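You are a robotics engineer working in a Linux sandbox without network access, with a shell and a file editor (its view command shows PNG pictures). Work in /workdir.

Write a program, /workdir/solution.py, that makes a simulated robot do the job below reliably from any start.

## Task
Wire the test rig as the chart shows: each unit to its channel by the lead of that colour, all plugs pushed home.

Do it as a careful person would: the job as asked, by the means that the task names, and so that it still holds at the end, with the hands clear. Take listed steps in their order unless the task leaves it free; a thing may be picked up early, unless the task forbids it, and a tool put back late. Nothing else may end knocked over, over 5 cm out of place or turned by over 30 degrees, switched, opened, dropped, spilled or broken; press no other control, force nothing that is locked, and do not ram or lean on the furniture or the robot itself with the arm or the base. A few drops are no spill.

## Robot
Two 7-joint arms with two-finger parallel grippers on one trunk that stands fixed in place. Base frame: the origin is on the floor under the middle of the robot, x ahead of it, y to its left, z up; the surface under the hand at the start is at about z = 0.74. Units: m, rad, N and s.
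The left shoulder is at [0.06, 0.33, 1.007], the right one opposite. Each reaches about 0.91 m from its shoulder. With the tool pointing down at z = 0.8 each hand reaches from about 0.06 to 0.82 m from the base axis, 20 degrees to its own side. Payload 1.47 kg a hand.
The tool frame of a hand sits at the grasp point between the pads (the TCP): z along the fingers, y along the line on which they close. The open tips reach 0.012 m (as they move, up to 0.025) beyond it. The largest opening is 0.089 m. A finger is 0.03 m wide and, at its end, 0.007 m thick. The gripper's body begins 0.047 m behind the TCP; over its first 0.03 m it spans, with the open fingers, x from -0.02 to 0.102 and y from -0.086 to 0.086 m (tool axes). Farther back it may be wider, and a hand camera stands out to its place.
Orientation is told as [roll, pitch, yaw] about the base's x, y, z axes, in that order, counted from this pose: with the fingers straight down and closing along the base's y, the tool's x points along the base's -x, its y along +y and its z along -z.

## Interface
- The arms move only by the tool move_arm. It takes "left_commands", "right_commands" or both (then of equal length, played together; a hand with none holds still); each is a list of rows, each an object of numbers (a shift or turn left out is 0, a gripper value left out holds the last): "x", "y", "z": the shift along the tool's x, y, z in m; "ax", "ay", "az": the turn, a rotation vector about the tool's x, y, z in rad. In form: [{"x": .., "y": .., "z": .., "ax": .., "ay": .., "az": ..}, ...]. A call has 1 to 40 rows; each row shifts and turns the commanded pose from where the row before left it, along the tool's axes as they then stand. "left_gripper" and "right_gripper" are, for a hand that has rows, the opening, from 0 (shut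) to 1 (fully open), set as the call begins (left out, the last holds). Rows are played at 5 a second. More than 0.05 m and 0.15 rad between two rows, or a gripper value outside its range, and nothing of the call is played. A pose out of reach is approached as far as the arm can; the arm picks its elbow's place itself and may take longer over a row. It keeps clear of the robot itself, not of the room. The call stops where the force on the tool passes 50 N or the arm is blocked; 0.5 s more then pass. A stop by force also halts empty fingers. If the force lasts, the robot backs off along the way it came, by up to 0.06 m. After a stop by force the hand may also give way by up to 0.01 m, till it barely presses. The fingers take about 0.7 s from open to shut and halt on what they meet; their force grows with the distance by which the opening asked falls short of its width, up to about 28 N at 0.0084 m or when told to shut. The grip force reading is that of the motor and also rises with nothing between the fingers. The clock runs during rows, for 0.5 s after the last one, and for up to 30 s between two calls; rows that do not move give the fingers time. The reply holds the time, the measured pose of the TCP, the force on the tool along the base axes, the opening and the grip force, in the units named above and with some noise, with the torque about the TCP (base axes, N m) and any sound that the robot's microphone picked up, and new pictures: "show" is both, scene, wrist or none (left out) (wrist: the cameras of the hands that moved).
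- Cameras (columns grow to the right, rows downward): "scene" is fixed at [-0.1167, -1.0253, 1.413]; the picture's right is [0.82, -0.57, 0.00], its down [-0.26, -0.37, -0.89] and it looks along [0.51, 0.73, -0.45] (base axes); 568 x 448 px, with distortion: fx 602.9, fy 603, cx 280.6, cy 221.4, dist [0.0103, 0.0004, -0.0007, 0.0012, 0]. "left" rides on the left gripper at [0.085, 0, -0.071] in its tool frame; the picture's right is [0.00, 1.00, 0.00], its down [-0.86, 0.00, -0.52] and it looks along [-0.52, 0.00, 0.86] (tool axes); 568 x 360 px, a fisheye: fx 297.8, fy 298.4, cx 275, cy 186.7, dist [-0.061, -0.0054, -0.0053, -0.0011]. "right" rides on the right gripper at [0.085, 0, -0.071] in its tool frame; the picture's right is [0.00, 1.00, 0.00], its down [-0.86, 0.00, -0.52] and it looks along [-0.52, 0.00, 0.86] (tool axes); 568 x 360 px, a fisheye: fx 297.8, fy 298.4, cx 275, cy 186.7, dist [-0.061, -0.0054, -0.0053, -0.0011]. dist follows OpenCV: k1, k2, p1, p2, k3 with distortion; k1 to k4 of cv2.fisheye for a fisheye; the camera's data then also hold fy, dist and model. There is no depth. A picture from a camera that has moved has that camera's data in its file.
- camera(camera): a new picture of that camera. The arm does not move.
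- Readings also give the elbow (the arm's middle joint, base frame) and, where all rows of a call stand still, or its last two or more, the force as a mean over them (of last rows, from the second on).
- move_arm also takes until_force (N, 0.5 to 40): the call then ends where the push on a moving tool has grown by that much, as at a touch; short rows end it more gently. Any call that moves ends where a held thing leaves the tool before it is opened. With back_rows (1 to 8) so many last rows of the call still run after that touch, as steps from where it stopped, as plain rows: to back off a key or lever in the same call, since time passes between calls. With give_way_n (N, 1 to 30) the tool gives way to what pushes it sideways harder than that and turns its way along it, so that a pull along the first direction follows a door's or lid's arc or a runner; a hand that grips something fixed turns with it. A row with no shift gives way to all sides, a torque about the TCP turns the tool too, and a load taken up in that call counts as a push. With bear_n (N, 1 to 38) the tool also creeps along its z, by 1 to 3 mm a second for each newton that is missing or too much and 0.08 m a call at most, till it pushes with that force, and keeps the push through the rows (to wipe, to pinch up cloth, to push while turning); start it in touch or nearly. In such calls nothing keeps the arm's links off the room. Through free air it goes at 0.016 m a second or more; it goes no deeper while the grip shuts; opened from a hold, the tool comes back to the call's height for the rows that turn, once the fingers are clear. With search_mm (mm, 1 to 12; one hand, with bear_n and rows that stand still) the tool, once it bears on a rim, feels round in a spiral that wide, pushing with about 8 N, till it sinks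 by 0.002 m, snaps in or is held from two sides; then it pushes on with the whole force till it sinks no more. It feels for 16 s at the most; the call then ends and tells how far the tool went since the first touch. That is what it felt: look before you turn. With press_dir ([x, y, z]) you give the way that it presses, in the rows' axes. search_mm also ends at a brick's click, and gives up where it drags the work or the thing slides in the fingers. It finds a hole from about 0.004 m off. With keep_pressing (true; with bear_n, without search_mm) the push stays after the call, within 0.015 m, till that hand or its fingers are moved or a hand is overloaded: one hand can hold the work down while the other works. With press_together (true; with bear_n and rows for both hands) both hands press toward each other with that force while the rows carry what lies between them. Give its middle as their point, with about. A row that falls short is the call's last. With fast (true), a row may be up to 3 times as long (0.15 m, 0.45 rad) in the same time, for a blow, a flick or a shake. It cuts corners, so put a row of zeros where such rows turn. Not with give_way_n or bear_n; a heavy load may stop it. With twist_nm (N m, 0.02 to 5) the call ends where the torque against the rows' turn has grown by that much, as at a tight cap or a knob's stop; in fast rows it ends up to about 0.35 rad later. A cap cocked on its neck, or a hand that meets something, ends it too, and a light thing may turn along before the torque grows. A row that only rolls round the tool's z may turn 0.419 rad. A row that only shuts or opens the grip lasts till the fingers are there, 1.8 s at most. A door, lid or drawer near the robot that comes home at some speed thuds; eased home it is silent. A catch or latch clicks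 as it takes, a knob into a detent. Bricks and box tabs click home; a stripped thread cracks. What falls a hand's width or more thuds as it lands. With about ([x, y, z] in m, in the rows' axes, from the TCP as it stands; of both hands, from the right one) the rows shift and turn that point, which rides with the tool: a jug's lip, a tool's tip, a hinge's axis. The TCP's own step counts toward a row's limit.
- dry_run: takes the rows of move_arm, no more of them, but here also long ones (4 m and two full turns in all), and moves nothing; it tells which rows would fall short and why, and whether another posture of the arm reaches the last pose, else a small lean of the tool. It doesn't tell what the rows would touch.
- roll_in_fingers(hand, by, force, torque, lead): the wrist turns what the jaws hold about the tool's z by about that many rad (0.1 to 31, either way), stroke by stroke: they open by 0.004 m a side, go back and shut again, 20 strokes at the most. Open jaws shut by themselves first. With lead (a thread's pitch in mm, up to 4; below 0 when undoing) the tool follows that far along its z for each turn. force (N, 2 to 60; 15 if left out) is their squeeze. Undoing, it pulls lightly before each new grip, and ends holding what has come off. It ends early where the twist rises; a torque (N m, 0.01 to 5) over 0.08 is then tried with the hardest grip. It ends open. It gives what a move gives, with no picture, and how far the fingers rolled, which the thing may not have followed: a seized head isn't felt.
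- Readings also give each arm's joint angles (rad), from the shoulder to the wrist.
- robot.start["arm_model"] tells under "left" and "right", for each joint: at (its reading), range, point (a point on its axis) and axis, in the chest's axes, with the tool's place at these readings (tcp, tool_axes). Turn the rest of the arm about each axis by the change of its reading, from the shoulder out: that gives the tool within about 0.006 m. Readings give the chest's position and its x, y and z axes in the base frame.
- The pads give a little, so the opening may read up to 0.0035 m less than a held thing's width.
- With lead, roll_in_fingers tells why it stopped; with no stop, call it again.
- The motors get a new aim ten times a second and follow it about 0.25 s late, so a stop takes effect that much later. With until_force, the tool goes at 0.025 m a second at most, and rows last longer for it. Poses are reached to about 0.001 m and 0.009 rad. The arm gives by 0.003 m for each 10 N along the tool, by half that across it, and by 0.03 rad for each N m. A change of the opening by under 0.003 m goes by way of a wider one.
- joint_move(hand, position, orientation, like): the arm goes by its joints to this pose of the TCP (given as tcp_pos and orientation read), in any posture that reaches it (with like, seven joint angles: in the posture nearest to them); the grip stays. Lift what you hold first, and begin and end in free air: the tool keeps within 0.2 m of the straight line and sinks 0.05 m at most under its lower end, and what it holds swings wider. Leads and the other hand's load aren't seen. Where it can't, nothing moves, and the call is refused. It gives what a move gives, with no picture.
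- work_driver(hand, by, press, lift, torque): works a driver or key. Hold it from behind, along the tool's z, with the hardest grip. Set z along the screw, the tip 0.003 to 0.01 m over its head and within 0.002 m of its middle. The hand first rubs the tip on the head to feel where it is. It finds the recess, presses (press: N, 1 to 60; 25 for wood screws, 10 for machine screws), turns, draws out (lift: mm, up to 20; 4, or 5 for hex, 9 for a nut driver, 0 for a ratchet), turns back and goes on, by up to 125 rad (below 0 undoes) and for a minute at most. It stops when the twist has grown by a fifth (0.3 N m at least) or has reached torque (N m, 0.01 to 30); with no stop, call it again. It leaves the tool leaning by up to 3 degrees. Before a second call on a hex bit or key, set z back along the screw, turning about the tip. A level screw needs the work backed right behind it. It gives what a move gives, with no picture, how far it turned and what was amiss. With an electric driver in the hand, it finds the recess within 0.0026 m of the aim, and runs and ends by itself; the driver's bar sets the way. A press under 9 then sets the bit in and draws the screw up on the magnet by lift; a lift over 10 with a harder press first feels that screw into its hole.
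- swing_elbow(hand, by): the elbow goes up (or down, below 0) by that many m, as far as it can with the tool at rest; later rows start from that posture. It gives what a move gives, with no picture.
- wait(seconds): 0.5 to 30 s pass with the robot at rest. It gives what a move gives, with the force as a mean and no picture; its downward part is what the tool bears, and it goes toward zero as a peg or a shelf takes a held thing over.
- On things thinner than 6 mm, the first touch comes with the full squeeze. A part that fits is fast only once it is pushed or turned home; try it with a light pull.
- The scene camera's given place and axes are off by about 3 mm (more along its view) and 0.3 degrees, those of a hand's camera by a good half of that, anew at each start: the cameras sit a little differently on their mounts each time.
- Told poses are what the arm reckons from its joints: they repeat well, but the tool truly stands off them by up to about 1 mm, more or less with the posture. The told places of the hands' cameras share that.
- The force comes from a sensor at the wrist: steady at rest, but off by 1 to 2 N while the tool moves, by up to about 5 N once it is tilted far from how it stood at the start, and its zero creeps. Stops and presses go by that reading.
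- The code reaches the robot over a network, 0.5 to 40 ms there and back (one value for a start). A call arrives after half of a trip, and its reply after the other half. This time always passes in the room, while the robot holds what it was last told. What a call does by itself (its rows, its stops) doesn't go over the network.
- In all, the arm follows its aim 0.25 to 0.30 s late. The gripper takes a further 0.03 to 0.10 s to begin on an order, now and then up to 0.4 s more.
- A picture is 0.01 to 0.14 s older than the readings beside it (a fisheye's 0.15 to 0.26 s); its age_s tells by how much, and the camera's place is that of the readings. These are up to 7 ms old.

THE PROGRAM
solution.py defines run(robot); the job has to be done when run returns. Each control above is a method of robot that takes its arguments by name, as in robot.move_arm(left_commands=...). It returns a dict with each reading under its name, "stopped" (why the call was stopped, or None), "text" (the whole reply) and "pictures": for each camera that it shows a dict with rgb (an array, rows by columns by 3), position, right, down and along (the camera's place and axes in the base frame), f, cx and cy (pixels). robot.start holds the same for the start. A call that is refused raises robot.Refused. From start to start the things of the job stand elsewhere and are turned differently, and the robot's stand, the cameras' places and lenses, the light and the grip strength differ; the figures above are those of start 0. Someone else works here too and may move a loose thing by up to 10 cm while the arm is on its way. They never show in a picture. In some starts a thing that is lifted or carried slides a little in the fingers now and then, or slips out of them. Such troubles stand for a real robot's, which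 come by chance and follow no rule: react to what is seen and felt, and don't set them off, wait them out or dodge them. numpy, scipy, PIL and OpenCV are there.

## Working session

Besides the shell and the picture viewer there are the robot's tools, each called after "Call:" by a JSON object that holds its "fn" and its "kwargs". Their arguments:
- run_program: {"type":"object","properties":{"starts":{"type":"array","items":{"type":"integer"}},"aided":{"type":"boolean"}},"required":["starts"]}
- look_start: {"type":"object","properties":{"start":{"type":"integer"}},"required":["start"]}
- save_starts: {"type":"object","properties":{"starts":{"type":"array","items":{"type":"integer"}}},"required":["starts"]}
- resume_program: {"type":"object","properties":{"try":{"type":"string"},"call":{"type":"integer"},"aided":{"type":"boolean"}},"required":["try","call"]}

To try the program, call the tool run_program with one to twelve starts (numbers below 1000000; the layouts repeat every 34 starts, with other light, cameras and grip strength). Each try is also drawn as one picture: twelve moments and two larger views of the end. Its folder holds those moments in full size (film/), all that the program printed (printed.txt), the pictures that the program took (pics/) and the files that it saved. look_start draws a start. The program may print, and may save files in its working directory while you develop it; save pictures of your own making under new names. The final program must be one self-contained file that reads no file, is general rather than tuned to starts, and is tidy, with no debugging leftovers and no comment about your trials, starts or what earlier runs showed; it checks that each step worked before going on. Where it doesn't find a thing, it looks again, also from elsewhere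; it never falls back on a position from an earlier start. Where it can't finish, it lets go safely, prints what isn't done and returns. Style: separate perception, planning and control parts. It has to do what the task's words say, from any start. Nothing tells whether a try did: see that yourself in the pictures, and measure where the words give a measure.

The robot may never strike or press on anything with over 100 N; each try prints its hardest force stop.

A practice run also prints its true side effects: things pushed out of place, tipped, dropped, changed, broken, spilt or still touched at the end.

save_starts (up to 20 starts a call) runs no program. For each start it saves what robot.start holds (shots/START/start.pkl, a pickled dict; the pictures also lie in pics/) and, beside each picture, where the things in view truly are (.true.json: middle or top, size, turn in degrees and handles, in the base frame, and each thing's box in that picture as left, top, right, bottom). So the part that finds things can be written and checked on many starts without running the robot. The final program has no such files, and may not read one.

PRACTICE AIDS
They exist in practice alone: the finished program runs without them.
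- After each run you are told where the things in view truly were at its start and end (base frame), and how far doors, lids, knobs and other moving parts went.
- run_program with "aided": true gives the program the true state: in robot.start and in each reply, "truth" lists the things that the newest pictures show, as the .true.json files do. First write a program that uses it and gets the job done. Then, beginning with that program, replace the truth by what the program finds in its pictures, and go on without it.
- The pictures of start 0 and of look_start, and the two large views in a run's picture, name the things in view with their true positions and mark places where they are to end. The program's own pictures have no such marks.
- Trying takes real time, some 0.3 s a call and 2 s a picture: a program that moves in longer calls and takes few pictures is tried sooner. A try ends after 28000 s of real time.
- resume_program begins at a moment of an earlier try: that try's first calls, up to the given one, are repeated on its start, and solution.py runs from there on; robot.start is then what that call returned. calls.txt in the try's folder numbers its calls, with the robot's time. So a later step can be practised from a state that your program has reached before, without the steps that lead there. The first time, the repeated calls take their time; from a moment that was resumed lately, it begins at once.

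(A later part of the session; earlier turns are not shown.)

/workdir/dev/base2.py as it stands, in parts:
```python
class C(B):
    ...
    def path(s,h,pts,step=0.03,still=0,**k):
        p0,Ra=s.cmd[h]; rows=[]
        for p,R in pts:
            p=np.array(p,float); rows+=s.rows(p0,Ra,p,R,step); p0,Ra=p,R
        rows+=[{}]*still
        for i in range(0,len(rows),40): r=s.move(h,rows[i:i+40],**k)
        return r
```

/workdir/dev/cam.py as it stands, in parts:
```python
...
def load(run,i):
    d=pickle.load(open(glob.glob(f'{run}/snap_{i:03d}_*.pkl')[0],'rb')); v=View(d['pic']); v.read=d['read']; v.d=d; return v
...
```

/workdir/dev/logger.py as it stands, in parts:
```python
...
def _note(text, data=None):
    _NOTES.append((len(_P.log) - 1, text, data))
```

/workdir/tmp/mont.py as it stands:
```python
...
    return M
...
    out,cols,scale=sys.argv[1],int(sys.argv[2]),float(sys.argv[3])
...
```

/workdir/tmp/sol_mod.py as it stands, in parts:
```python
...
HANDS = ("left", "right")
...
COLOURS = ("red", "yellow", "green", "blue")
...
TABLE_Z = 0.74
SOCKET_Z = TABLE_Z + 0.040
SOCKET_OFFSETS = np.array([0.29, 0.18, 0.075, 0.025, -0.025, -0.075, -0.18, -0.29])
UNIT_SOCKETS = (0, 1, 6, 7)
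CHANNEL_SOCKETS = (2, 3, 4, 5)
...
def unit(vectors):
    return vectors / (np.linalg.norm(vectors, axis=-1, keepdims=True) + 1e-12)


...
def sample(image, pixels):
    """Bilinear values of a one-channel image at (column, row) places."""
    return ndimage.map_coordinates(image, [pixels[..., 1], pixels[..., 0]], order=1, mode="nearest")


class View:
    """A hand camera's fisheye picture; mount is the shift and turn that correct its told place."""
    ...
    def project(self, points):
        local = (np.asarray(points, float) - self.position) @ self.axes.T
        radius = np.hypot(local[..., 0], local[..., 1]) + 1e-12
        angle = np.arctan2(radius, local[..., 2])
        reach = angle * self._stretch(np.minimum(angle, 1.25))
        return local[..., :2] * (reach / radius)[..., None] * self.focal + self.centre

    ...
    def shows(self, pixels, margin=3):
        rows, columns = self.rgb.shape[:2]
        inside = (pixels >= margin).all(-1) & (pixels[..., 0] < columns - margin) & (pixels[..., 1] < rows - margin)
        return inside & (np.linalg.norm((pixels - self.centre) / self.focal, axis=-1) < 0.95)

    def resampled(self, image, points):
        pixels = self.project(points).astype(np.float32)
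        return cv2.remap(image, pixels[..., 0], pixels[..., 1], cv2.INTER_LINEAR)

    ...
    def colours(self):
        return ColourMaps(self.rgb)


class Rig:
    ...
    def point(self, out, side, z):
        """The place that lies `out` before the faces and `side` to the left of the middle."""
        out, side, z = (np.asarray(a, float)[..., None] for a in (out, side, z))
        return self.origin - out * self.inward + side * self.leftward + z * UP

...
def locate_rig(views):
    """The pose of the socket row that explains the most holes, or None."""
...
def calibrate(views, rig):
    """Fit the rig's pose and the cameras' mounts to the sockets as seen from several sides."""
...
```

```bash
cd /workdir && cat src/40_arms.py tmp/survey.py dev/logger.py dev/lib.py
```

```text
# ======================================================================
# Control: the arms
# ======================================================================

FULL_OPENING = 0.0887
SWIFT, CARRYING, SLOW, CREEPING = 0.045, 0.022, 0.005, 0.002


class Arms:
    """Moves the hands through poses [x, y, z, yaw, pitch, roll], and keeps the newest readings."""

    def __init__(self, robot):
        self.robot = robot
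        self.reading = robot.start
        self.heard = ""
        self.mounts = {hand: np.zeros(6) for hand in HANDS}
        self.aim = {hand: np.zeros(6) for hand in HANDS}
        self.aim = {hand: self.pose(hand) for hand in HANDS}
        self._doubt = {hand: 0.5 for hand in HANDS}

    def pose(self, hand):
        roll, pitch, yaw = self.reading[f"{hand}_orientation"]
        yaw = self.aim[hand][3] + wrapped(yaw - self.aim[hand][3])
        return np.array([*self.reading[f"{hand}_tcp_pos"], yaw, pitch, roll])

    def opening(self, hand):
        return self.reading[f"{hand}_opening"]

    def force(self, hand):
        return np.array(self.reading[f"{hand}_ft_force"])

    def look(self, hand):
        return View(self.robot.camera(camera=hand)["pictures"][hand], hand, self.mounts[hand])

    def move(self, hand, *poses, **options):
        return self.move_all({hand: poses}, **options)

    def grip(self, hand, opening):
        self.move(hand, opening=opening, rest=1, free=False)

    def move_all(self, ways, step=SWIFT, opening=None, rest=0, free=True, **options):
        """Go through each hand's poses, then rest for some rows. True if nothing cut that short.

        free says that the move ends in free air, so the readings tell where the arm really aims.
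        """
        tracks = {hand: self._track(hand, poses, step) for hand, poses in ways.items()}
        count = max(len(track) for track in tracks.values()) - 1 + rest
        for hand, track in tracks.items():
            track += [track[-1]] * (count + 1 - len(track))
            if opening is not None:
                options[f"{hand}_gripper"] = float(min(opening / FULL_OPENING, 1.0))
        self.heard = ""
        for first in range(0, count, 40):
            parts = {hand: track[first:first + 41] for hand, track in tracks.items()}
            self.reading = self.robot.move_arm(
                **{f"{hand}_commands": self._rows(part) for hand, part in parts.items()}, **options)
            self.heard += str(self.reading.get("heard") or "")
            if not all([self._arrived(hand, part[-1], free) for hand, part in parts.items()]):
                return False
        for hand in ways if free else ():
            self.aim[hand] = self.aim[hand] + self._doubt[hand] * (self.pose(hand) - self.aim[hand])
            self._doubt[hand] = max(0.2, self._doubt[hand] / (1 + self._doubt[hand]))
        return True

    def _arrived(self, hand, goal, free):
        self.aim[hand] = (self.aim[hand] + goal) / 2
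        pose = self.pose(hand)
        miss = np.linalg.norm(pose[:3] - goal[:3]) + 0.08 * np.linalg.norm(pose[3:] - goal[3:])
        arrived = not self.reading["stopped"] and miss < (0.008 if free else 0.03)
        self.aim[hand] = goal if arrived else pose
        if not arrived:
            self._doubt[hand] = 0.8
        return arrived

    def _track(self, hand, poses, step):
        track = [self.aim[hand]]
        for goal in poses:
            change = goal - track[-1]
            count = int(np.ceil(max(np.linalg.norm(change[:3]) / step, np.linalg.norm(change[3:]) / 0.13, 1e-6)))
            track += list(np.linspace(track[-1], goal, count + 1)[1:])
        return track

    @staticmethod
    def _rows(track):
        rows = []
        for before, after in zip(track, track[1:]):
            axes = tool_axes(*before[3:])
            shift = (after[:3] - before[:3]) @ axes
            turn = Rotation.from_matrix(axes.T @ tool_axes(*after[3:])).as_rotvec()
            rows.append(dict(zip(("x", "y", "z", "ax", "ay", "az"), np.round([*shift, *turn], 7).tolist())))
        return rows


def run(robot):
    arms=Arms(robot)
    views=[View(robot.start['pictures'][h],h) for h in HANDS]
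    rig=locate_rig(views)
    for out,side,z,yaw,pitch in [(0.08,0.20,0.89,-0.4,-0.3),(0.06,0.235,0.87,0,-0.5),(0.055,0.18,0.82,0,0),(0.07,0.17,0.86,0.6,-0.2)]:
        print(arms.move_all({h:[pose_at(rig.point(out,SIDE[h]*side,z),rig.yaw+SIDE[h]*yaw,pitch)] for h in HANDS},rest=2))
        views+=[arms.look(h) for h in HANDS]
    rig,arms.mounts=calibrate(views,rig); print(rig.origin,rig.yaw)
    print(arms.move_all({h:[pose_at([0.27,SIDE[h]*0.47,1.05],SIDE[h]*0.6)] for h in HANDS}))
    h='left' if rig.origin[1]>0 else 'right'
    print(arms.move(h,pose_at(rig.point(0.09,0,0.9),0,-0.5),rest=2)); arms.look(h)
    print(arms.move(h,pose_at(rig.point(0.07,0,1.02),0,-0.8),rest=2)); arms.look(h)
    print(arms.move(h,pose_at(rig.point(0.10,0,1.05),0,0.25),rest=1)); arms.look(h)
    r=robot.dry_run(**{h+'_commands':[{'z':0.2},{'az':SIDE[h]*2.0}]}); open('dry.txt','w').write(str(r))


# ---- development logger ----
import pickle as _pickle, time as _time, traceback as _tb
_run = run
class _Proxy:
    def __init__(s, robot):
        s._r = robot; s.Refused = robot.Refused; s.log = []
        s.start = {k: v for k, v in robot.start.items() if k != 'truth'}
        s.log.append(('start', {}, robot.start, []))
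    def __getattr__(s, name):
        f = getattr(s._r, name)
        def call(**k):
            r = f(**k)
            s.log.append((name, k, r, [fr.name for fr in _tb.extract_stack()[-7:-1]]))
            return {k: v for k, v in r.items() if k != 'truth'}
        return call
def run(robot):
    global _P
    _P = _Proxy(robot); t0 = _time.time()
    try:
        _run(_P)
    finally:
        _pickle.dump(dict(log=_P.log, notes=_NOTES), open('log.pkl', 'wb'))
        open('notes.txt', 'w').write('\n'.join(f'{n} {t}' for n, t, _ in _NOTES) + '\n')
        print('real time', round(_time.time() - t0))
_NOTES = []
def _note(text, data=None):
    _NOTES.append((len(_P.log) - 1, text, data))
import glob,sys,pickle,json,types
sys.path[:0]=['/workdir/dev','/workdir/tmp']
_src=''.join(open(f).read() for f in sorted(glob.glob('/workdir/src/*.py')))
open('/workdir/tmp/sol_mod.py','w').write(_src)
from sol_mod import *
import sol_mod
from mont import mont
np.set_printoptions(precision=4,suppress=True,linewidth=200)
def start(s): return pickle.load(open(f'/workdir/shots/{s}/start.pkl','rb'))
def truth(s):
    T={}
    for c in ('scene','left','right'):
        for t in json.load(open(f'/workdir/shots/{s}/pics/000_{c}.true.json'))['things']: T[(t['name'],tuple(t.get('centre',[0])))]=t
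    return list(T.values())
def snap(run,i,mount=(0.,)*6):
    d=pickle.load(open(glob.glob(f'/workdir/runs/{run}*/snap_{i:03d}_*.pkl')[0],'rb')); v=View(d['pic'],d['cam'],mount); v.d=d; return v
def overlay(v,plug,half=60,k=5,reach=3):
    c=v.project(plug.centre).round().astype(int)
    M=np.array([[k,0,-(c[0]-half)*k],[0,k,-(c[1]-half)*k]],float)
    im=cv2.warpAffine(v.rgb[...,::-1].copy(),M,(2*half*k,2*half*k),flags=cv2.INTER_CUBIC)
    im=np.clip(im*1.5,0,255).astype(np.uint8)
    loc,ed,out,f=outline_edges(v,plug,reach)
    for p in v.project(plug.centre+loc@plug.axes.T): cv2.circle(im,tuple(((p-c+half)*k).round().astype(int).tolist()),1,(255,255,255),-1)
    for p in ed[f]: cv2.circle(im,tuple(((p-c+half)*k).round().astype(int).tolist()),1,(255,255,0),-1)
    cv2.circle(im,tuple(((v.project(plug.along(PIN_TIP))-c+half)*k).round().astype(int).tolist()),2,(255,0,255),-1)
    return im
def true_plug(t):
    A=turned(np.radians(t['yaw']+90),np.radians(90-t['tilt']))
    return Plug(t['name'].split()[0],np.array(t['centre'])+A[:,0]*(0.035-PIN_TIP),A)
```

```bash
cd /workdir && ls runs/009_start1 runs/009_start1/pics && cat runs/009_start1/printed.txt runs/009_start1/calls.txt; cat runs/009_start1/dry.txt; cat tmp/mont.py
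```

```text
runs/009_start1:
calls.txt
dry.txt
film
film.png
log.pkl
notes.txt
pics
printed.txt
solution.py

runs/009_start1/pics:
000_left.json
000_left.png
000_right.json
000_right.png
000_scene.json
000_scene.png
002_left.json
002_left.png
003_right.json
003_right.png
005_left.json
005_left.png
006_right.json
006_right.png
009_left.json
009_left.png
010_right.json
010_right.png
012_left.json
012_left.png
013_right.json
013_right.png
017_left.json
017_left.png
019_left.json
019_left.png
021_left.json
021_left.png
True
True
True
True
[0.55705447 0.06084932 0.        ] 0.0012760488554597995
False
True
True
True
real time 33
1 2.0 s move_arm
2 2.0 s camera
3 2.0 s camera
4 3.8 s move_arm
5 3.8 s camera
6 3.8 s camera
7 5.7 s move_arm
8 5.7 s camera
9 5.7 s camera
10 7.7 s move_arm
11 7.7 s camera
12 7.7 s camera
13 10.2 s move_arm
14 13.2 s move_arm
15 13.2 s camera
16 14.8 s move_arm
17 14.8 s camera
18 17.4 s move_arm
19 17.4 s camera
20 17.4 s dry_run
{'stopped': None, 'text': 'left hand would fall short: row 2 (row 2: joint 2, 7 at its end (1 is at the shoulder); short by 0.001 m and 0.541 rad; another posture of the arm reaches the last pose)', 'left hand would fall short': 'row 2 (row 2: joint 2, 7 at its end (1 is at the shoulder); short by 0.001 m and 0.541 rad; another posture of the arm reaches the last pose)', 'pictures': {}}import sys, cv2, numpy as np
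def mont(ims, cols, scale=1):
    h=max(i.shape[0] for i in ims); w=max(i.shape[1] for i in ims)
    rows=(len(ims)+cols-1)//cols
    M=np.zeros((rows*h,cols*w,3),np.uint8)
    for k,i in enumerate(ims):
        if i.ndim==2: i=np.dstack([i]*3)
        M[k//cols*h:k//cols*h+i.shape[0],k%cols*w:k%cols*w+i.shape[1]]=i
    if scale!=1: M=cv2.resize(M,None,fx=scale,fy=scale,interpolation=cv2.INTER_CUBIC if scale>1 else cv2.INTER_AREA)
    return M
if __name__=='__main__':
    out,cols,scale=sys.argv[1],int(sys.argv[2]),float(sys.argv[3])
    cv2.imwrite(out,mont([cv2.imread(f) for f in sys.argv[4:]],cols,scale))
```

```bash
cd /workdir && python3 - <<'E'
import pickle
d=pickle.load(open('runs/009_start1/log.pkl','rb'))
r=d['log'][13][2]; print(r['text'][:1500])
E
P=runs/009_start1/pics; python3 tmp/mont.py tmp/a.png 3 1 $P/002_left.png $P/005_left.png $P/009_left.png $P/012_left.png $P/006_right.png $P/010_right.png $P/017_left.png $P/019_left.png $P/021_left.png
```

```text
t: 10.2
left_tcp_pos: [0.2918, 0.4447, 1.0321]
left_orientation: [0.0, -0.021, 0.597]
left_ft_force: [0.1, -0.1, -0.4]
left_torque: [0.03, 0.0, -0.01]
left_opening: 0.0887
left_gripper_force: 0.0
left_joint angles: [2.571, 0.799, -3.061, 2.51, 0.056, 1.408, -3.068]
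left_elbow: [-0.084, 0.233, 1.2489]
left hand out of reach, approached as far as the arm can: row 9 (row 9: joint 3, 7 at its end (1 is at the shoulder); short by 0.038 m and 0.017 rad)
right_tcp_pos: [0.3096, -0.4052, 1.0147]
right_orientation: [0.007, -0.036, -0.599]
right_ft_force: [0.0, -0.1, 0.1]
right_torque: [0.02, 0.01, 0.0]
right_opening: 0.0887
right_gripper_force: 0.1
right_joint angles: [0.853, -1.187, -0.681, 2.508, -0.658, 1.672, -2.077]
right_elbow: [-0.0839, -0.5449, 1.155]
left joints allow a turn about the tool's z of: [0.0, -6.283]
right joints allow a turn about the tool's z of: [6.283, -1.92]
chest position: [-0.0001, -0.0001, 1.0071]
chest axes: [[1.0, -0.0001, 0.0], [0.0001, 1.0, 0.0], [0.0, 0.0, 1.0]]
```

View /workdir/tmp/a.png

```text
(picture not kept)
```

```bash
cd /workdir && python3 - <<'E'
import pickle,glob,numpy as np
np.set_printoptions(precision=2,suppress=True,linewidth=200)
for f in sorted(glob.glob('runs/009_start*/log.pkl')):
    d=pickle.load(open(f,'rb')); print(f)
    for i in (0,10,13,14,16,18):
        r=d['log'][i][2]; print(i,np.array(r['left_tcp_pos']),np.array(r['left_joint angles']),np.array(r['right_tcp_pos']),np.array(r['right_joint angles']))
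m=d['log'][0][2]['arm_model']
for h in m: 
    print(h,m[h] if not isinstance(m[h],dict) else {k:v for k,v in m[h].items()})
E
```

```text
runs/009_start1/log.pkl
0 [0.47 0.34 1.07] [ 1.17 -0.51 -0.95  2.   -0.41  1.47 -2.81] [ 0.44 -0.14  1.02] [ 1.46 -0.31 -0.89  2.08 -0.25  1.28 -2.48]
10 [0.49 0.23 0.86] [ 2.16  0.03 -1.88  2.43 -0.22  0.61 -2.08] [ 0.49 -0.11  0.86] [ 1.46  0.23 -0.95  2.24  0.    0.68 -2.02]
13 [0.29 0.44 1.03] [ 2.57  0.8  -3.06  2.51  0.06  1.41 -3.07] [ 0.31 -0.41  1.01] [ 0.85 -1.19 -0.68  2.51 -0.66  1.67 -2.08]
14 [0.47 0.06 0.9 ] [ 2.33  0.34 -1.66  2.46  0.07  0.33 -2.47] [ 0.31 -0.4   1.01] [ 0.85 -1.18 -0.68  2.51 -0.66  1.67 -2.08]
16 [0.49 0.06 1.02] [ 2.64  0.59 -2.02  2.46  0.09  0.31 -2.49] [ 0.31 -0.4   1.01] [ 0.85 -1.18 -0.68  2.51 -0.66  1.67 -2.08]
18 [0.46 0.06 1.05] [ 2.76 -0.35 -2.02  1.55 -0.15  1.62 -2.4 ] [ 0.31 -0.4   1.01] [ 0.85 -1.18 -0.68  2.51 -0.65  1.67 -2.08]
runs/009_start21/log.pkl
0 [0.38 0.26 1.07] [ 1.27 -0.77 -0.71  2.18 -0.47  1.59 -2.43] [ 0.39 -0.05  1.08] [ 0.63 -0.17  0.07  1.89  0.01  1.42 -2.45]
10 [0.54 0.28 0.86] [ 1.98 -0.44 -1.78  2.25 -0.83  0.81 -1.8 ] [ 0.54 -0.06  0.86] [ 0.74  0.33 -0.18  1.97 -0.18  0.77 -1.84]
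13 [0.27 0.47 1.05] [ 0.69 -1.22 -0.65  2.39 -0.63  1.83 -2.3 ] [ 0.27 -0.47  1.05] [ 0.3  -0.99 -0.53  2.42 -0.43  1.63 -2.58]
14 [0.52 0.11 0.9 ] [ 1.48  0.01 -1.02  2.4  -0.64  0.36 -2.11] [ 0.27 -0.47  1.05] [ 0.3  -0.98 -0.53  2.42 -0.43  1.63 -2.58]
16 [0.54 0.11 1.02] [ 1.41 -0.3  -0.85  2.33 -1.23  0.61 -1.72] [ 0.27 -0.47  1.05] [ 0.3  -0.98 -0.53  2.42 -0.43  1.63 -2.58]
18 [0.51 0.11 1.05] [ 1.21  0.47 -1.08  1.4   0.45  1.76 -2.99] [ 0.27 -0.47  1.05] [ 0.3  -0.98 -0.53  2.42 -0.43  1.63 -2.58]
runs/009_start24/log.pkl
0 [0.35 0.31 1.12] [ 1.01 -0.79 -0.54  2.13 -0.38  1.72 -2.59] [ 0.46 -0.01  1.1 ] [ 0.45  0.13  0.23  1.5  -0.03  1.52 -2.46]
10 [0.43 0.28 0.86] [ 1.16 -0.38 -0.99  2.62 -0.73  0.72 -1.8 ] [ 0.43 -0.06  0.86] [ 0.32  0.1   0.37  2.29 -0.35  0.74 -1.6 ]
13 [0.27 0.47 1.05] [ 0.63 -1.18 -0.64  2.39 -0.6   1.79 -2.35] [ 0.27 -0.47  1.05] [ 0.03 -0.88 -0.39  2.44 -0.3   1.55 -2.76]
14 [0.42 0.11 0.9 ] [ 1.11 -0.3  -0.5   2.64 -0.94  0.53 -1.76] [ 0.27 -0.47  1.05] [ 0.03 -0.89 -0.39  2.44 -0.3   1.55 -2.76]
16 [0.44 0.11 1.02] [ 1.06 -0.54 -0.34  2.59 -1.14  0.73 -1.66] [ 0.27 -0.47  1.05] [ 0.03 -0.89 -0.39  2.44 -0.3   1.55 -2.76]
18 [0.41 0.11 1.05] [ 1.33 -0.08 -0.81  1.84  0.07  1.57 -2.61] [ 0.27 -0.47  1.05] [ 0.03 -0.89 -0.39  2.44 -0.3   1.55 -2.76]
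runs/009_start31/log.pkl
0 [0.46 0.05 1.  ] [ 0.45  0.05  0.17  1.9  -0.01  1.19 -2.52] [ 0.4  -0.33  1.05] [ 1.05 -0.7  -0.75  2.2  -0.46  1.5  -2.67]
10 [0.44 0.08 0.86] [ 0.32  0.06  0.34  2.32 -0.33  0.72 -1.64] [ 0.43 -0.26  0.86] [ 1.16 -0.33 -0.94  2.61 -0.66  0.7  -1.8 ]
13 [0.27 0.47 1.05] [ 0.03 -0.88 -0.39  2.44 -0.3   1.55 -2.77] [ 0.27 -0.47  1.05] [ 0.63 -1.18 -0.64  2.4  -0.6   1.79 -2.34]
14 [0.27 0.47 1.05] [ 0.03 -0.88 -0.39  2.44 -0.3   1.55 -2.76] [ 0.42 -0.09  0.9 ] [ 1.12 -0.24 -0.46  2.6  -0.89  0.52 -1.75]
16 [0.27 0.47 1.05] [ 0.03 -0.88 -0.39  2.44 -0.3   1.55 -2.76] [ 0.44 -0.09  1.02] [ 1.07 -0.47 -0.31  2.54 -1.13  0.73 -1.63]
18 [0.27 0.47 1.05] [ 0.03 -0.88 -0.39  2.44 -0.3   1.55 -2.76] [ 0.41 -0.09  1.05] [ 1.29 -0.02 -0.74  1.8   0.11  1.57 -2.61]
runs/009_start4/log.pkl
0 [0.43 0.17 1.05] [ 0.69 -0.26 -0.25  2.06 -0.07  1.34 -2.67] [ 0.44 -0.15  1.03] [ 1.45 -0.34 -0.88  2.06 -0.27  1.31 -2.47]
10 [0.44 0.18 0.86] [ 0.68 -0.11 -0.24  2.52 -0.34  0.64 -1.84] [ 0.44 -0.16  0.86] [ 1.52 -0.14 -1.03  2.48 -0.48  0.7  -1.68]
13 [0.27 0.47 1.05] [ 0.35 -1.02 -0.55  2.42 -0.47  1.65 -2.55] [ 0.27 -0.47  1.05] [ 0.77 -1.28 -0.66  2.38 -0.67  1.89 -2.23]
14 [0.42 0.01 0.9 ] [ 0.7  -0.04  0.12  2.4  -0.73  0.55 -1.73] [ 0.27 -0.47  1.05] [ 0.77 -1.27 -0.66  2.38 -0.67  1.89 -2.23]
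16 [0.44 0.01 1.02] [ 0.68 -0.24  0.18  2.36 -0.94  0.68 -1.62] [ 0.27 -0.47  1.05] [ 0.78 -1.27 -0.66  2.38 -0.67  1.89 -2.23]
18 [0.41 0.01 1.05] [ 0.71  0.14 -0.05  1.61  0.16  1.58 -2.5 ] [ 0.27 -0.47  1.05] [ 0.78 -1.27 -0.66  2.38 -0.67  1.89 -2.23]
runs/009_start6/log.pkl
0 [0.43 0.17 1.04] [ 0.69 -0.27 -0.25  2.11 -0.07  1.29 -2.68] [ 0.42 -0.2   1.08] [ 1.41 -0.54 -0.8   2.04 -0.38  1.5  -2.43]
10 [0.43 0.13 0.86] [ 0.57 -0.03 -0.02  2.44 -0.3   0.67 -1.75] [ 0.44 -0.21  0.86] [ 1.39 -0.27 -1.03  2.55 -0.63  0.71 -1.71]
13 [0.27 0.47 1.05] [ 0.27 -0.98 -0.52  2.43 -0.42  1.62 -2.61] [ 0.27 -0.47  1.05] [ 0.72 -1.24 -0.65  2.38 -0.64  1.85 -2.27]
14 [0.27 0.47 1.05] [ 0.27 -0.97 -0.52  2.42 -0.42  1.62 -2.6 ] [ 0.42 -0.04  0.9 ] [ 1.3  -0.12 -0.53  2.48 -0.84  0.55 -1.69]
16 [0.27 0.47 1.05] [ 0.27 -0.97 -0.52  2.42 -0.42  1.62 -2.6 ] [ 0.44 -0.04  1.02] [ 1.29 -0.34 -0.41  2.42 -1.13  0.8  -1.54]
18 [0.27 0.47 1.05] [ 0.27 -0.97 -0.52  2.42 -0.42  1.62 -2.6 ] [ 0.41 -0.04  1.05] [ 1.35  0.12 -0.79  1.68  0.22  1.6  -2.6 ]
left {'at': [0.68731, -0.27332, -0.25255, 2.11429, -0.07051, 1.29311, -2.67803], 'range': [[-3.05433, 3.05433], [-2.02458, 2.05949], [-3.05433, 3.05433], [-0.05236, 3.15905], [-3.05433, 3.05433], [-1.65806, 3.10669], [-3.05433, 3.05433]], 'point': [[0.06, 0.33, 0.0], [0.06, 0.33, 0.0], [-0.0011, 0.3802, 0.2821], [0.045, 0.3593, 0.2958], [0.3611, 0.2075, 0.2763], [0.3611, 0.2075, 0.2763], [0.4291, 0.1735, 0.1793]], 'axis': [[0.0, 0.0, -1.0], [0.6345, 0.7729, 0.0], [0.2086, -0.1713, -0.9629], [0.4285, 0.901, -0.0674], [-0.8604, 0.4297, 0.2742], [0.4469, 0.8946, 0.0003], [-0.0002, -0.0003, 1.0]], 'slides': [False, False, False, False, False, False, False], 'tcp': [0.4291, 0.1736, 0.0295], 'tool_axes': [[-1.0, -0.0002, -0.0002], [-0.0002, 1.0, 0.0003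], [0.0002, 0.0003, -1.0]]}
right {'at': [1.40761, -0.53913, -0.80163, 2.04116, -0.37996, 1.49854, -2.43089], 'range': [[-3.05433, 3.05433], [-2.02458, 2.05949], [-3.05433, 3.05433], [-0.05236, 3.15905], [-3.05433, 3.05433], [-1.65806, 3.10669], [-3.05433, 3.05433]], 'point': [[0.06, -0.33, 0.0], [0.06, -0.33, 0.0], [0.0356, -0.4784, 0.2515], [0.0779, -0.4536, 0.2702], [0.3594, -0.2492, 0.3178], [0.3594, -0.2492, 0.3178], [0.4172, -0.1996, 0.2209]], 'axis': [[0.0, 0.0, 1.0], [-0.9867, 0.1624, 0.0], [-0.0834, -0.5065, 0.8582], [-0.5861, 0.7214, 0.3688], [0.7562, 0.6505, -0.0707], [-0.6522, 0.758, -0.0012], [0.0019, 0.0, -1.0]], 'slides': [False, False, False, False, False, False, False], 'tcp': [0.4175, -0.1996, 0.0711], 'tool_axes': [[-1.0, 0.0001, -0.0019], [0.0001, 1.0, 0.0], [0.0019, 0.0, -1.0]]}
```

```bash
cd /workdir && python3 tmp/mont.py tmp/a.png 3 1 runs/009_start*/pics/019_*.png
```

```text
(no output)
```

View /workdir/tmp/a.png

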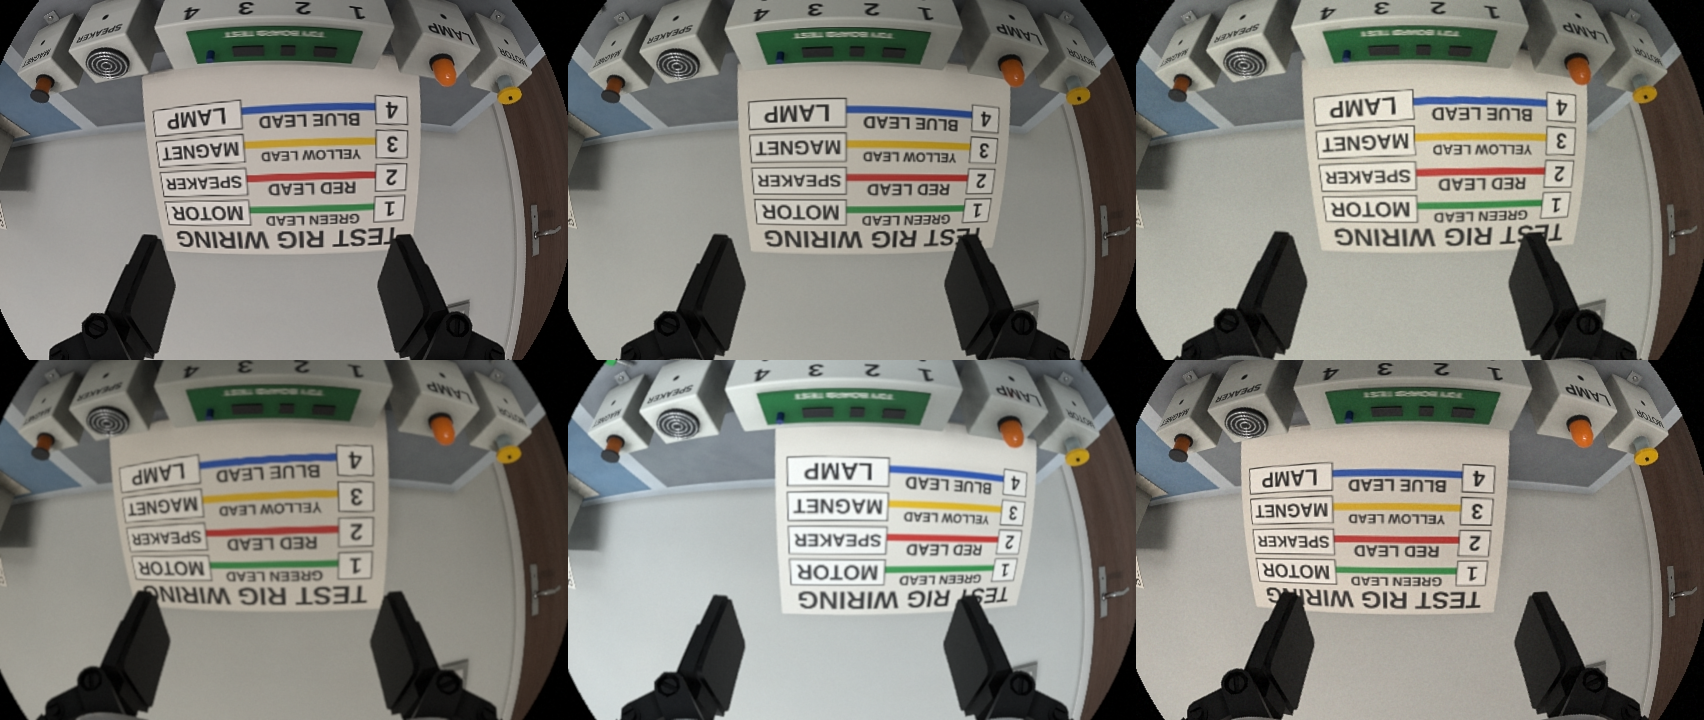

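```bash
cd /workdir && cat > src/21_chart.py <<'E'
# ======================================================================
# Perception: the chart
# ======================================================================

def upright_grid(rig, out, sides, heights, cell):
    """Points on a plane along the rig's faces, in rows and columns as a reader sees them."""
    z, side = np.mgrid[max(heights):min(heights):-cell, max(sides):min(sides):-cell]
    return rig.point(out, side, z)


def bars_in(mask):
    """The left and right ends of the long, thin, level patches of a mask."""
    labels, count = ndimage.label(mask)
    bars = []
    for label in range(1, count + 1):
        rows, columns = np.nonzero(labels == label)
        if np.ptp(columns) < 70:
            continue
        line = np.polyfit(columns, rows, 1)
        if abs(line[0]) < 0.4 and np.std(rows - np.polyval(line, columns)) < 0.035 * np.ptp(columns):
            ends = np.array([columns.min(), columns.max()])
            bars.append(np.stack([ends, np.polyval(line, ends)], -1))
    return bars


def lettering(patch, width):
    """The print in the middle of a grey patch, cut to its bounds and scaled for comparing; or None."""
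    paper = cv2.morphologyEx(cv2.GaussianBlur(patch, (0, 0), 1.5), cv2.MORPH_CLOSE, np.ones((35, 35), np.uint8))
    ink = np.clip(1 - cv2.GaussianBlur(patch, (0, 0), 1.0) / (paper + 1), 0, 1)
    rows, columns = patch.shape
    depth = np.percentile(ink[rows // 4:-rows // 4, columns // 4:-columns // 4], 95)
    labels, _ = ndimage.label(ink > max(0.55 * depth, 0.1))
    strokes = [box for box in ndimage.find_objects(labels)
               if 0 < box[0].start < 0.45 * rows and 0.55 * rows < box[0].stop < rows
               and 0 < box[1].start and box[1].stop < columns]
    if not strokes:
        return None
    bounds = tuple(slice(min(box[k].start for box in strokes), max(box[k].stop for box in strokes)) for k in (0, 1))
    print_ = cv2.GaussianBlur(cv2.resize(ink[bounds], (width, 16), interpolation=cv2.INTER_AREA), (0, 0), 1.0)
    return unit((print_ - print_.mean()).ravel())


NAME_WIDTH, NUMBER_WIDTH = 80, 12


def chart_rows(view, rig):
    """{colour: (number's lettering, name's lettering)} from the chart's four rows, or None."""
    grid = upright_grid(rig, -0.24, (-0.5, 0.5), (TABLE_Z - 0.06, TABLE_Z + 0.36), 0.001)
    found = [bars_in(view.resampled(view.colours.mask[colour].astype(np.uint8), grid)) for colour in COLOURS]
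    choices = [np.array(choice) for choice in itertools.product(*found)]
    if not choices:
        return None
    bars = min(choices, key=lambda ends: ends[..., 0].std(axis=0).sum())
    ranks = bars[..., 1].mean(axis=1).argsort().argsort()
    sheet = np.array([(end, rank) for rank in ranks for end in (0, 1)], np.float32)
    homography = cv2.findHomography(sheet, bars.reshape(-1, 2).astype(np.float32))[0]
    if homography is None:
        return None
    flat = view.resampled(view.grey, grid)

    def cell(left, right, rank, width):
        down, across = np.mgrid[rank - 0.33:rank + 0.33:0.012, left:right:0.0036]
        places = cv2.perspectiveTransform(np.dstack([across, down]), homography)
        return lettering(sample(flat, places), width)

    return {colour: (cell(-0.21, -0.03, rank, NUMBER_WIDTH), cell(1.02, 1.71, rank, NAME_WIDTH))
            for colour, rank in zip(COLOURS, ranks)}


def socket_labels(views, rig, socket):
    """The lettering over a socket, from each view that has it near and from the front."""
    half, width = (0.039, NAME_WIDTH) if socket in UNIT_SOCKETS else (0.014, NUMBER_WIDTH)
    grid = upright_grid(rig, 0.0, SOCKET_OFFSETS[socket] + np.array([-half, half]),
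                        (SOCKET_Z + 0.012, SOCKET_Z + 0.038), 0.0004)
    return [lettering(view.resampled(view.grey, grid), width) for view in views
            if view.shows(view.project(grid)).all() and unit(rig.sockets[socket] - view.position) @ rig.inward > 0.5]


def paired(wanted, labels):
    """{colour: socket} by the likeness of the letterings, or None if that is in doubt."""
    scores = np.array([[max([0.0] + [text @ label for label in seen if text is not None and label is not None])
                        for seen in labels.values()] for text in wanted.values()])
    totals = {order: scores[range(len(order)), order] for order in itertools.permutations(range(len(labels)))}
    second, best = sorted(totals, key=lambda order: totals[order].sum())[-2:]
    _note(f'paired {totals[best].round(2)} margin {totals[best].sum() - totals[second].sum():.2f}')
    if np.sort(totals[best])[1] < 0.6 or totals[best].sum() - totals[second].sum() < 0.2:
        return None
    return {colour: list(labels)[k] for colour, k in zip(wanted, best)}


def read_chart(view, label_views, rig):
    """{colour: (left socket, right socket)} as the chart asks, or None if it can't be read."""
    rows = chart_rows(view, rig)
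    if rows is None:
        return None
    ends = [paired({colour: row[k] for colour, row in rows.items()},
                   {socket: socket_labels(label_views, rig, socket) for socket in sockets})
            for k, sockets in enumerate((CHANNEL_SOCKETS, UNIT_SOCKETS))]
    return {colour: tuple(sorted(end[colour] for end in ends)) for colour in rows} if all(ends) else None


E
python3 - <<'E'
import re
s=open('/workdir/dev/lib.py').read()
if '_note' not in s:
    s=s.replace("open('/workdir/tmp/sol_mod.py','w').write(_src)","_src+='\\nNOTES=[]\\ndef _note(t,d=None):\\n    NOTES.append((t,d))\\n'\nimport os\n_m=types.ModuleType('sol_mod'); sys.modules['sol_mod']=_m; open('/workdir/tmp/sol_mod.py','w').write(_src); exec(compile(_src,'/workdir/tmp/sol_mod.py','exec'),_m.__dict__)")
    s+='''

def load(run): return pickle.load(open(glob.glob(f'/workdir/runs/{run}/log.pkl')[0],'rb'))
def views_of(d,mounts=None):
    out={}
    for i,(n,k,r,_) in enumerate(d['log']):
        if n=='camera' and k['camera'] in HANDS:
            h=k['camera']; out[i]=View(r['pictures'][h],h,*([mounts[h]] if mounts else []))
    return out
'''
    open('/workdir/dev/lib.py','w').write(s)
E
cat > tmp/t5.py <<'E'
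import sys; sys.path.insert(0,'/workdir/dev')
from lib import *
P=[]
orig=sol_mod.lettering
def spy(p,w):
    r=orig(p,w); q=np.clip(p,0,255).astype(np.uint8); P.append(np.dstack([q,q,q if r is not None else q*0+255])); return r
sol_mod.lettering=spy
ims=[]
for s in (1,4,6,21,24,31):
    d=load(f'009_start{s}'); V=views_of(d)
    sv=[View(d['log'][0][2]['pictures'][h],h) for h in HANDS]
    rig=locate_rig(sv); rig,m=calibrate(sv+[V[i] for i in V if i<=15],rig); V=views_of(d,m)
    P.clear(); NOTES.clear()
    print(s,read_chart(V[17],[V[i] for i in V if i<=15],rig),[n[0] for n in NOTES])
    if s in (1,4): ims+=P+[P[0]*0]*(-len(P)%8)
cv2.imwrite('/workdir/tmp/a.png',mont(ims,8))
E
python3 tmp/t5.py
```

```text
1 None ['paired [0. 0. 0. 0.] margin 0.00', 'paired [0.15 0.2  0.   0.  ] margin 0.00']
4 None ['paired [0.   0.97 0.   0.99] margin 0.00', 'paired [0.11 0.28 0.   0.  ] margin 0.00']
6 None ['paired [0.98 0.96 0.   0.97] margin 0.56', 'paired [0.15 0.18 0.   0.  ] margin 0.00']
21 None ['paired [0.97 0.   0.   0.  ] margin 0.00', 'paired [0.1 0.1 0.  0. ] margin 0.00']
24 None ['paired [0.   0.98 0.   0.  ] margin 0.00', 'paired [0.12 0.18 0.   0.  ] margin 0.00']
31 None ['paired [0.97 0.   0.   0.99] margin 0.00', 'paired [0.2  0.37 0.   0.  ] margin 0.00']
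```

View /workdir/tmp/a.png

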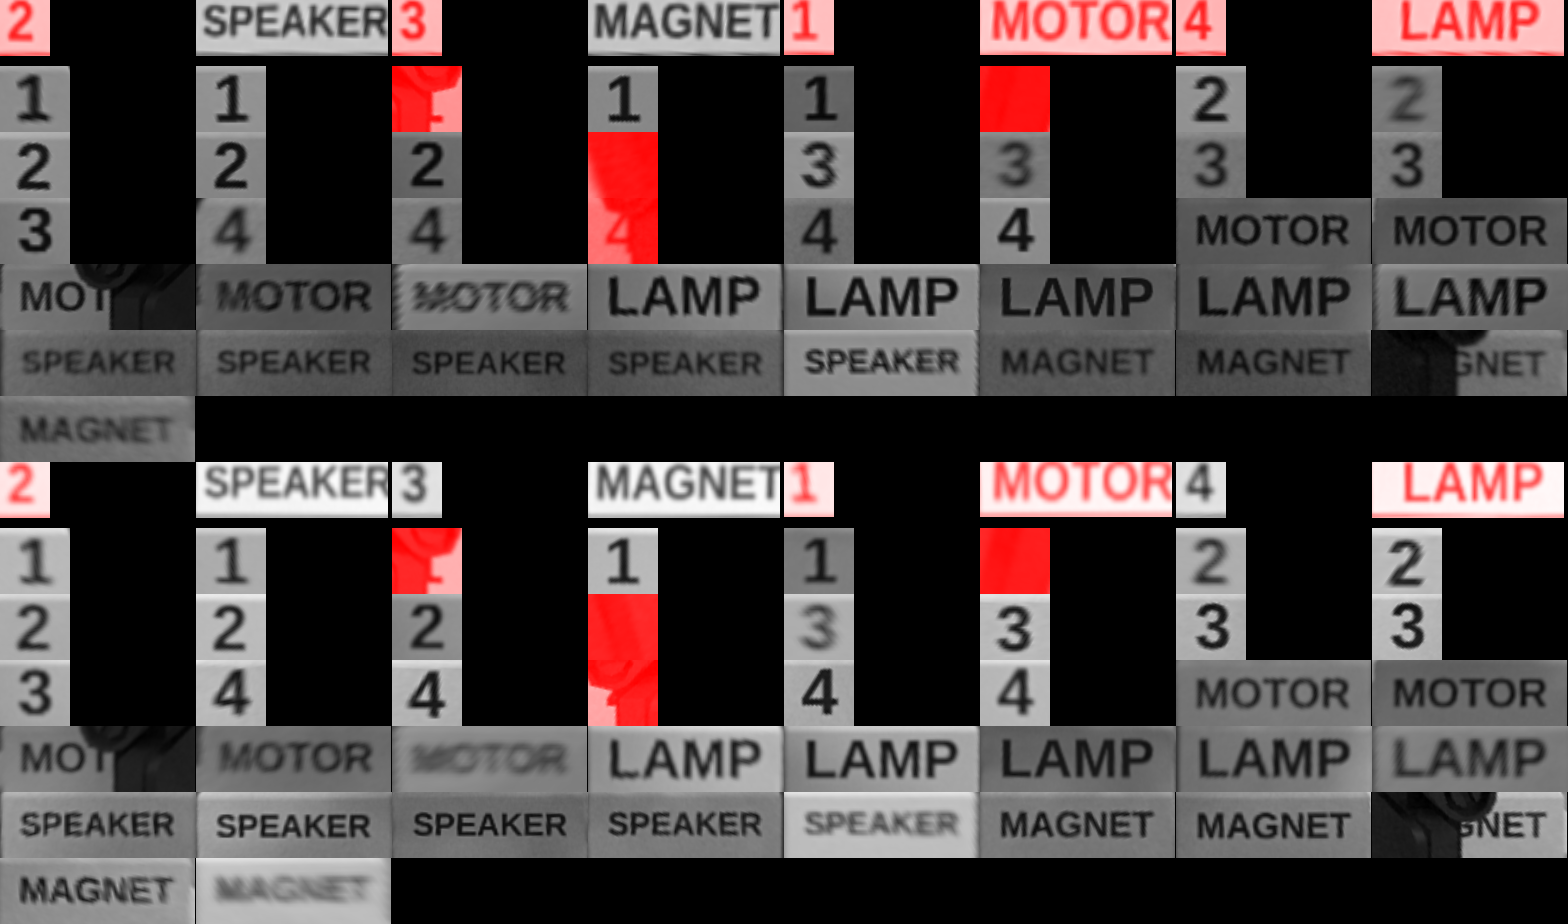

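```bash
cd /workdir && sed -i 's/rank - 0.33:rank + 0.33:0.012/rank - 0.47:rank + 0.29:0.012/; s/cell(-0.21, -0.03, rank/cell(-0.245, -0.025, rank/; s/cell(1.02, 1.71, rank/cell(1.01, 1.83, rank/' src/21_chart.py && sed -i 's/if s in (1,4): ims+=P+.*/ims+=P[:8]/' tmp/t5.py && python3 tmp/t5.py
```

```text
1 {'red': (3, 6), 'yellow': (4, 7), 'green': (0, 2), 'blue': (1, 5)} ['paired [0.99 0.97 0.99 0.97] margin 0.75', 'paired [0.94 0.94 0.98 0.99] margin 1.54']
4 {'red': (3, 6), 'yellow': (4, 7), 'green': (0, 2), 'blue': (1, 5)} ['paired [0.99 0.97 0.95 0.98] margin 0.72', 'paired [0.95 0.97 0.98 0.98] margin 1.60']
6 {'red': (3, 6), 'yellow': (4, 7), 'green': (0, 2), 'blue': (1, 5)} ['paired [0.98 0.97 0.99 0.99] margin 0.80', 'paired [0.97 0.98 0.99 0.99] margin 1.64']
21 {'red': (3, 6), 'yellow': (4, 7), 'green': (0, 2), 'blue': (1, 5)} ['paired [0.98 0.99 0.99 0.99] margin 0.77', 'paired [0.97 0.96 0.98 0.99] margin 1.57']
24 {'red': (3, 6), 'yellow': (4, 7), 'green': (0, 2), 'blue': (1, 5)} ['paired [0.98 0.98 0.99 0.99] margin 0.77', 'paired [0.97 0.96 0.98 0.99] margin 1.55']
31 {'red': (3, 6), 'yellow': (4, 7), 'green': (0, 2), 'blue': (1, 5)} ['paired [0.97 0.97 0.98 0.99] margin 0.79', 'paired [0.96 0.97 0.95 0.98] margin 1.54']
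```

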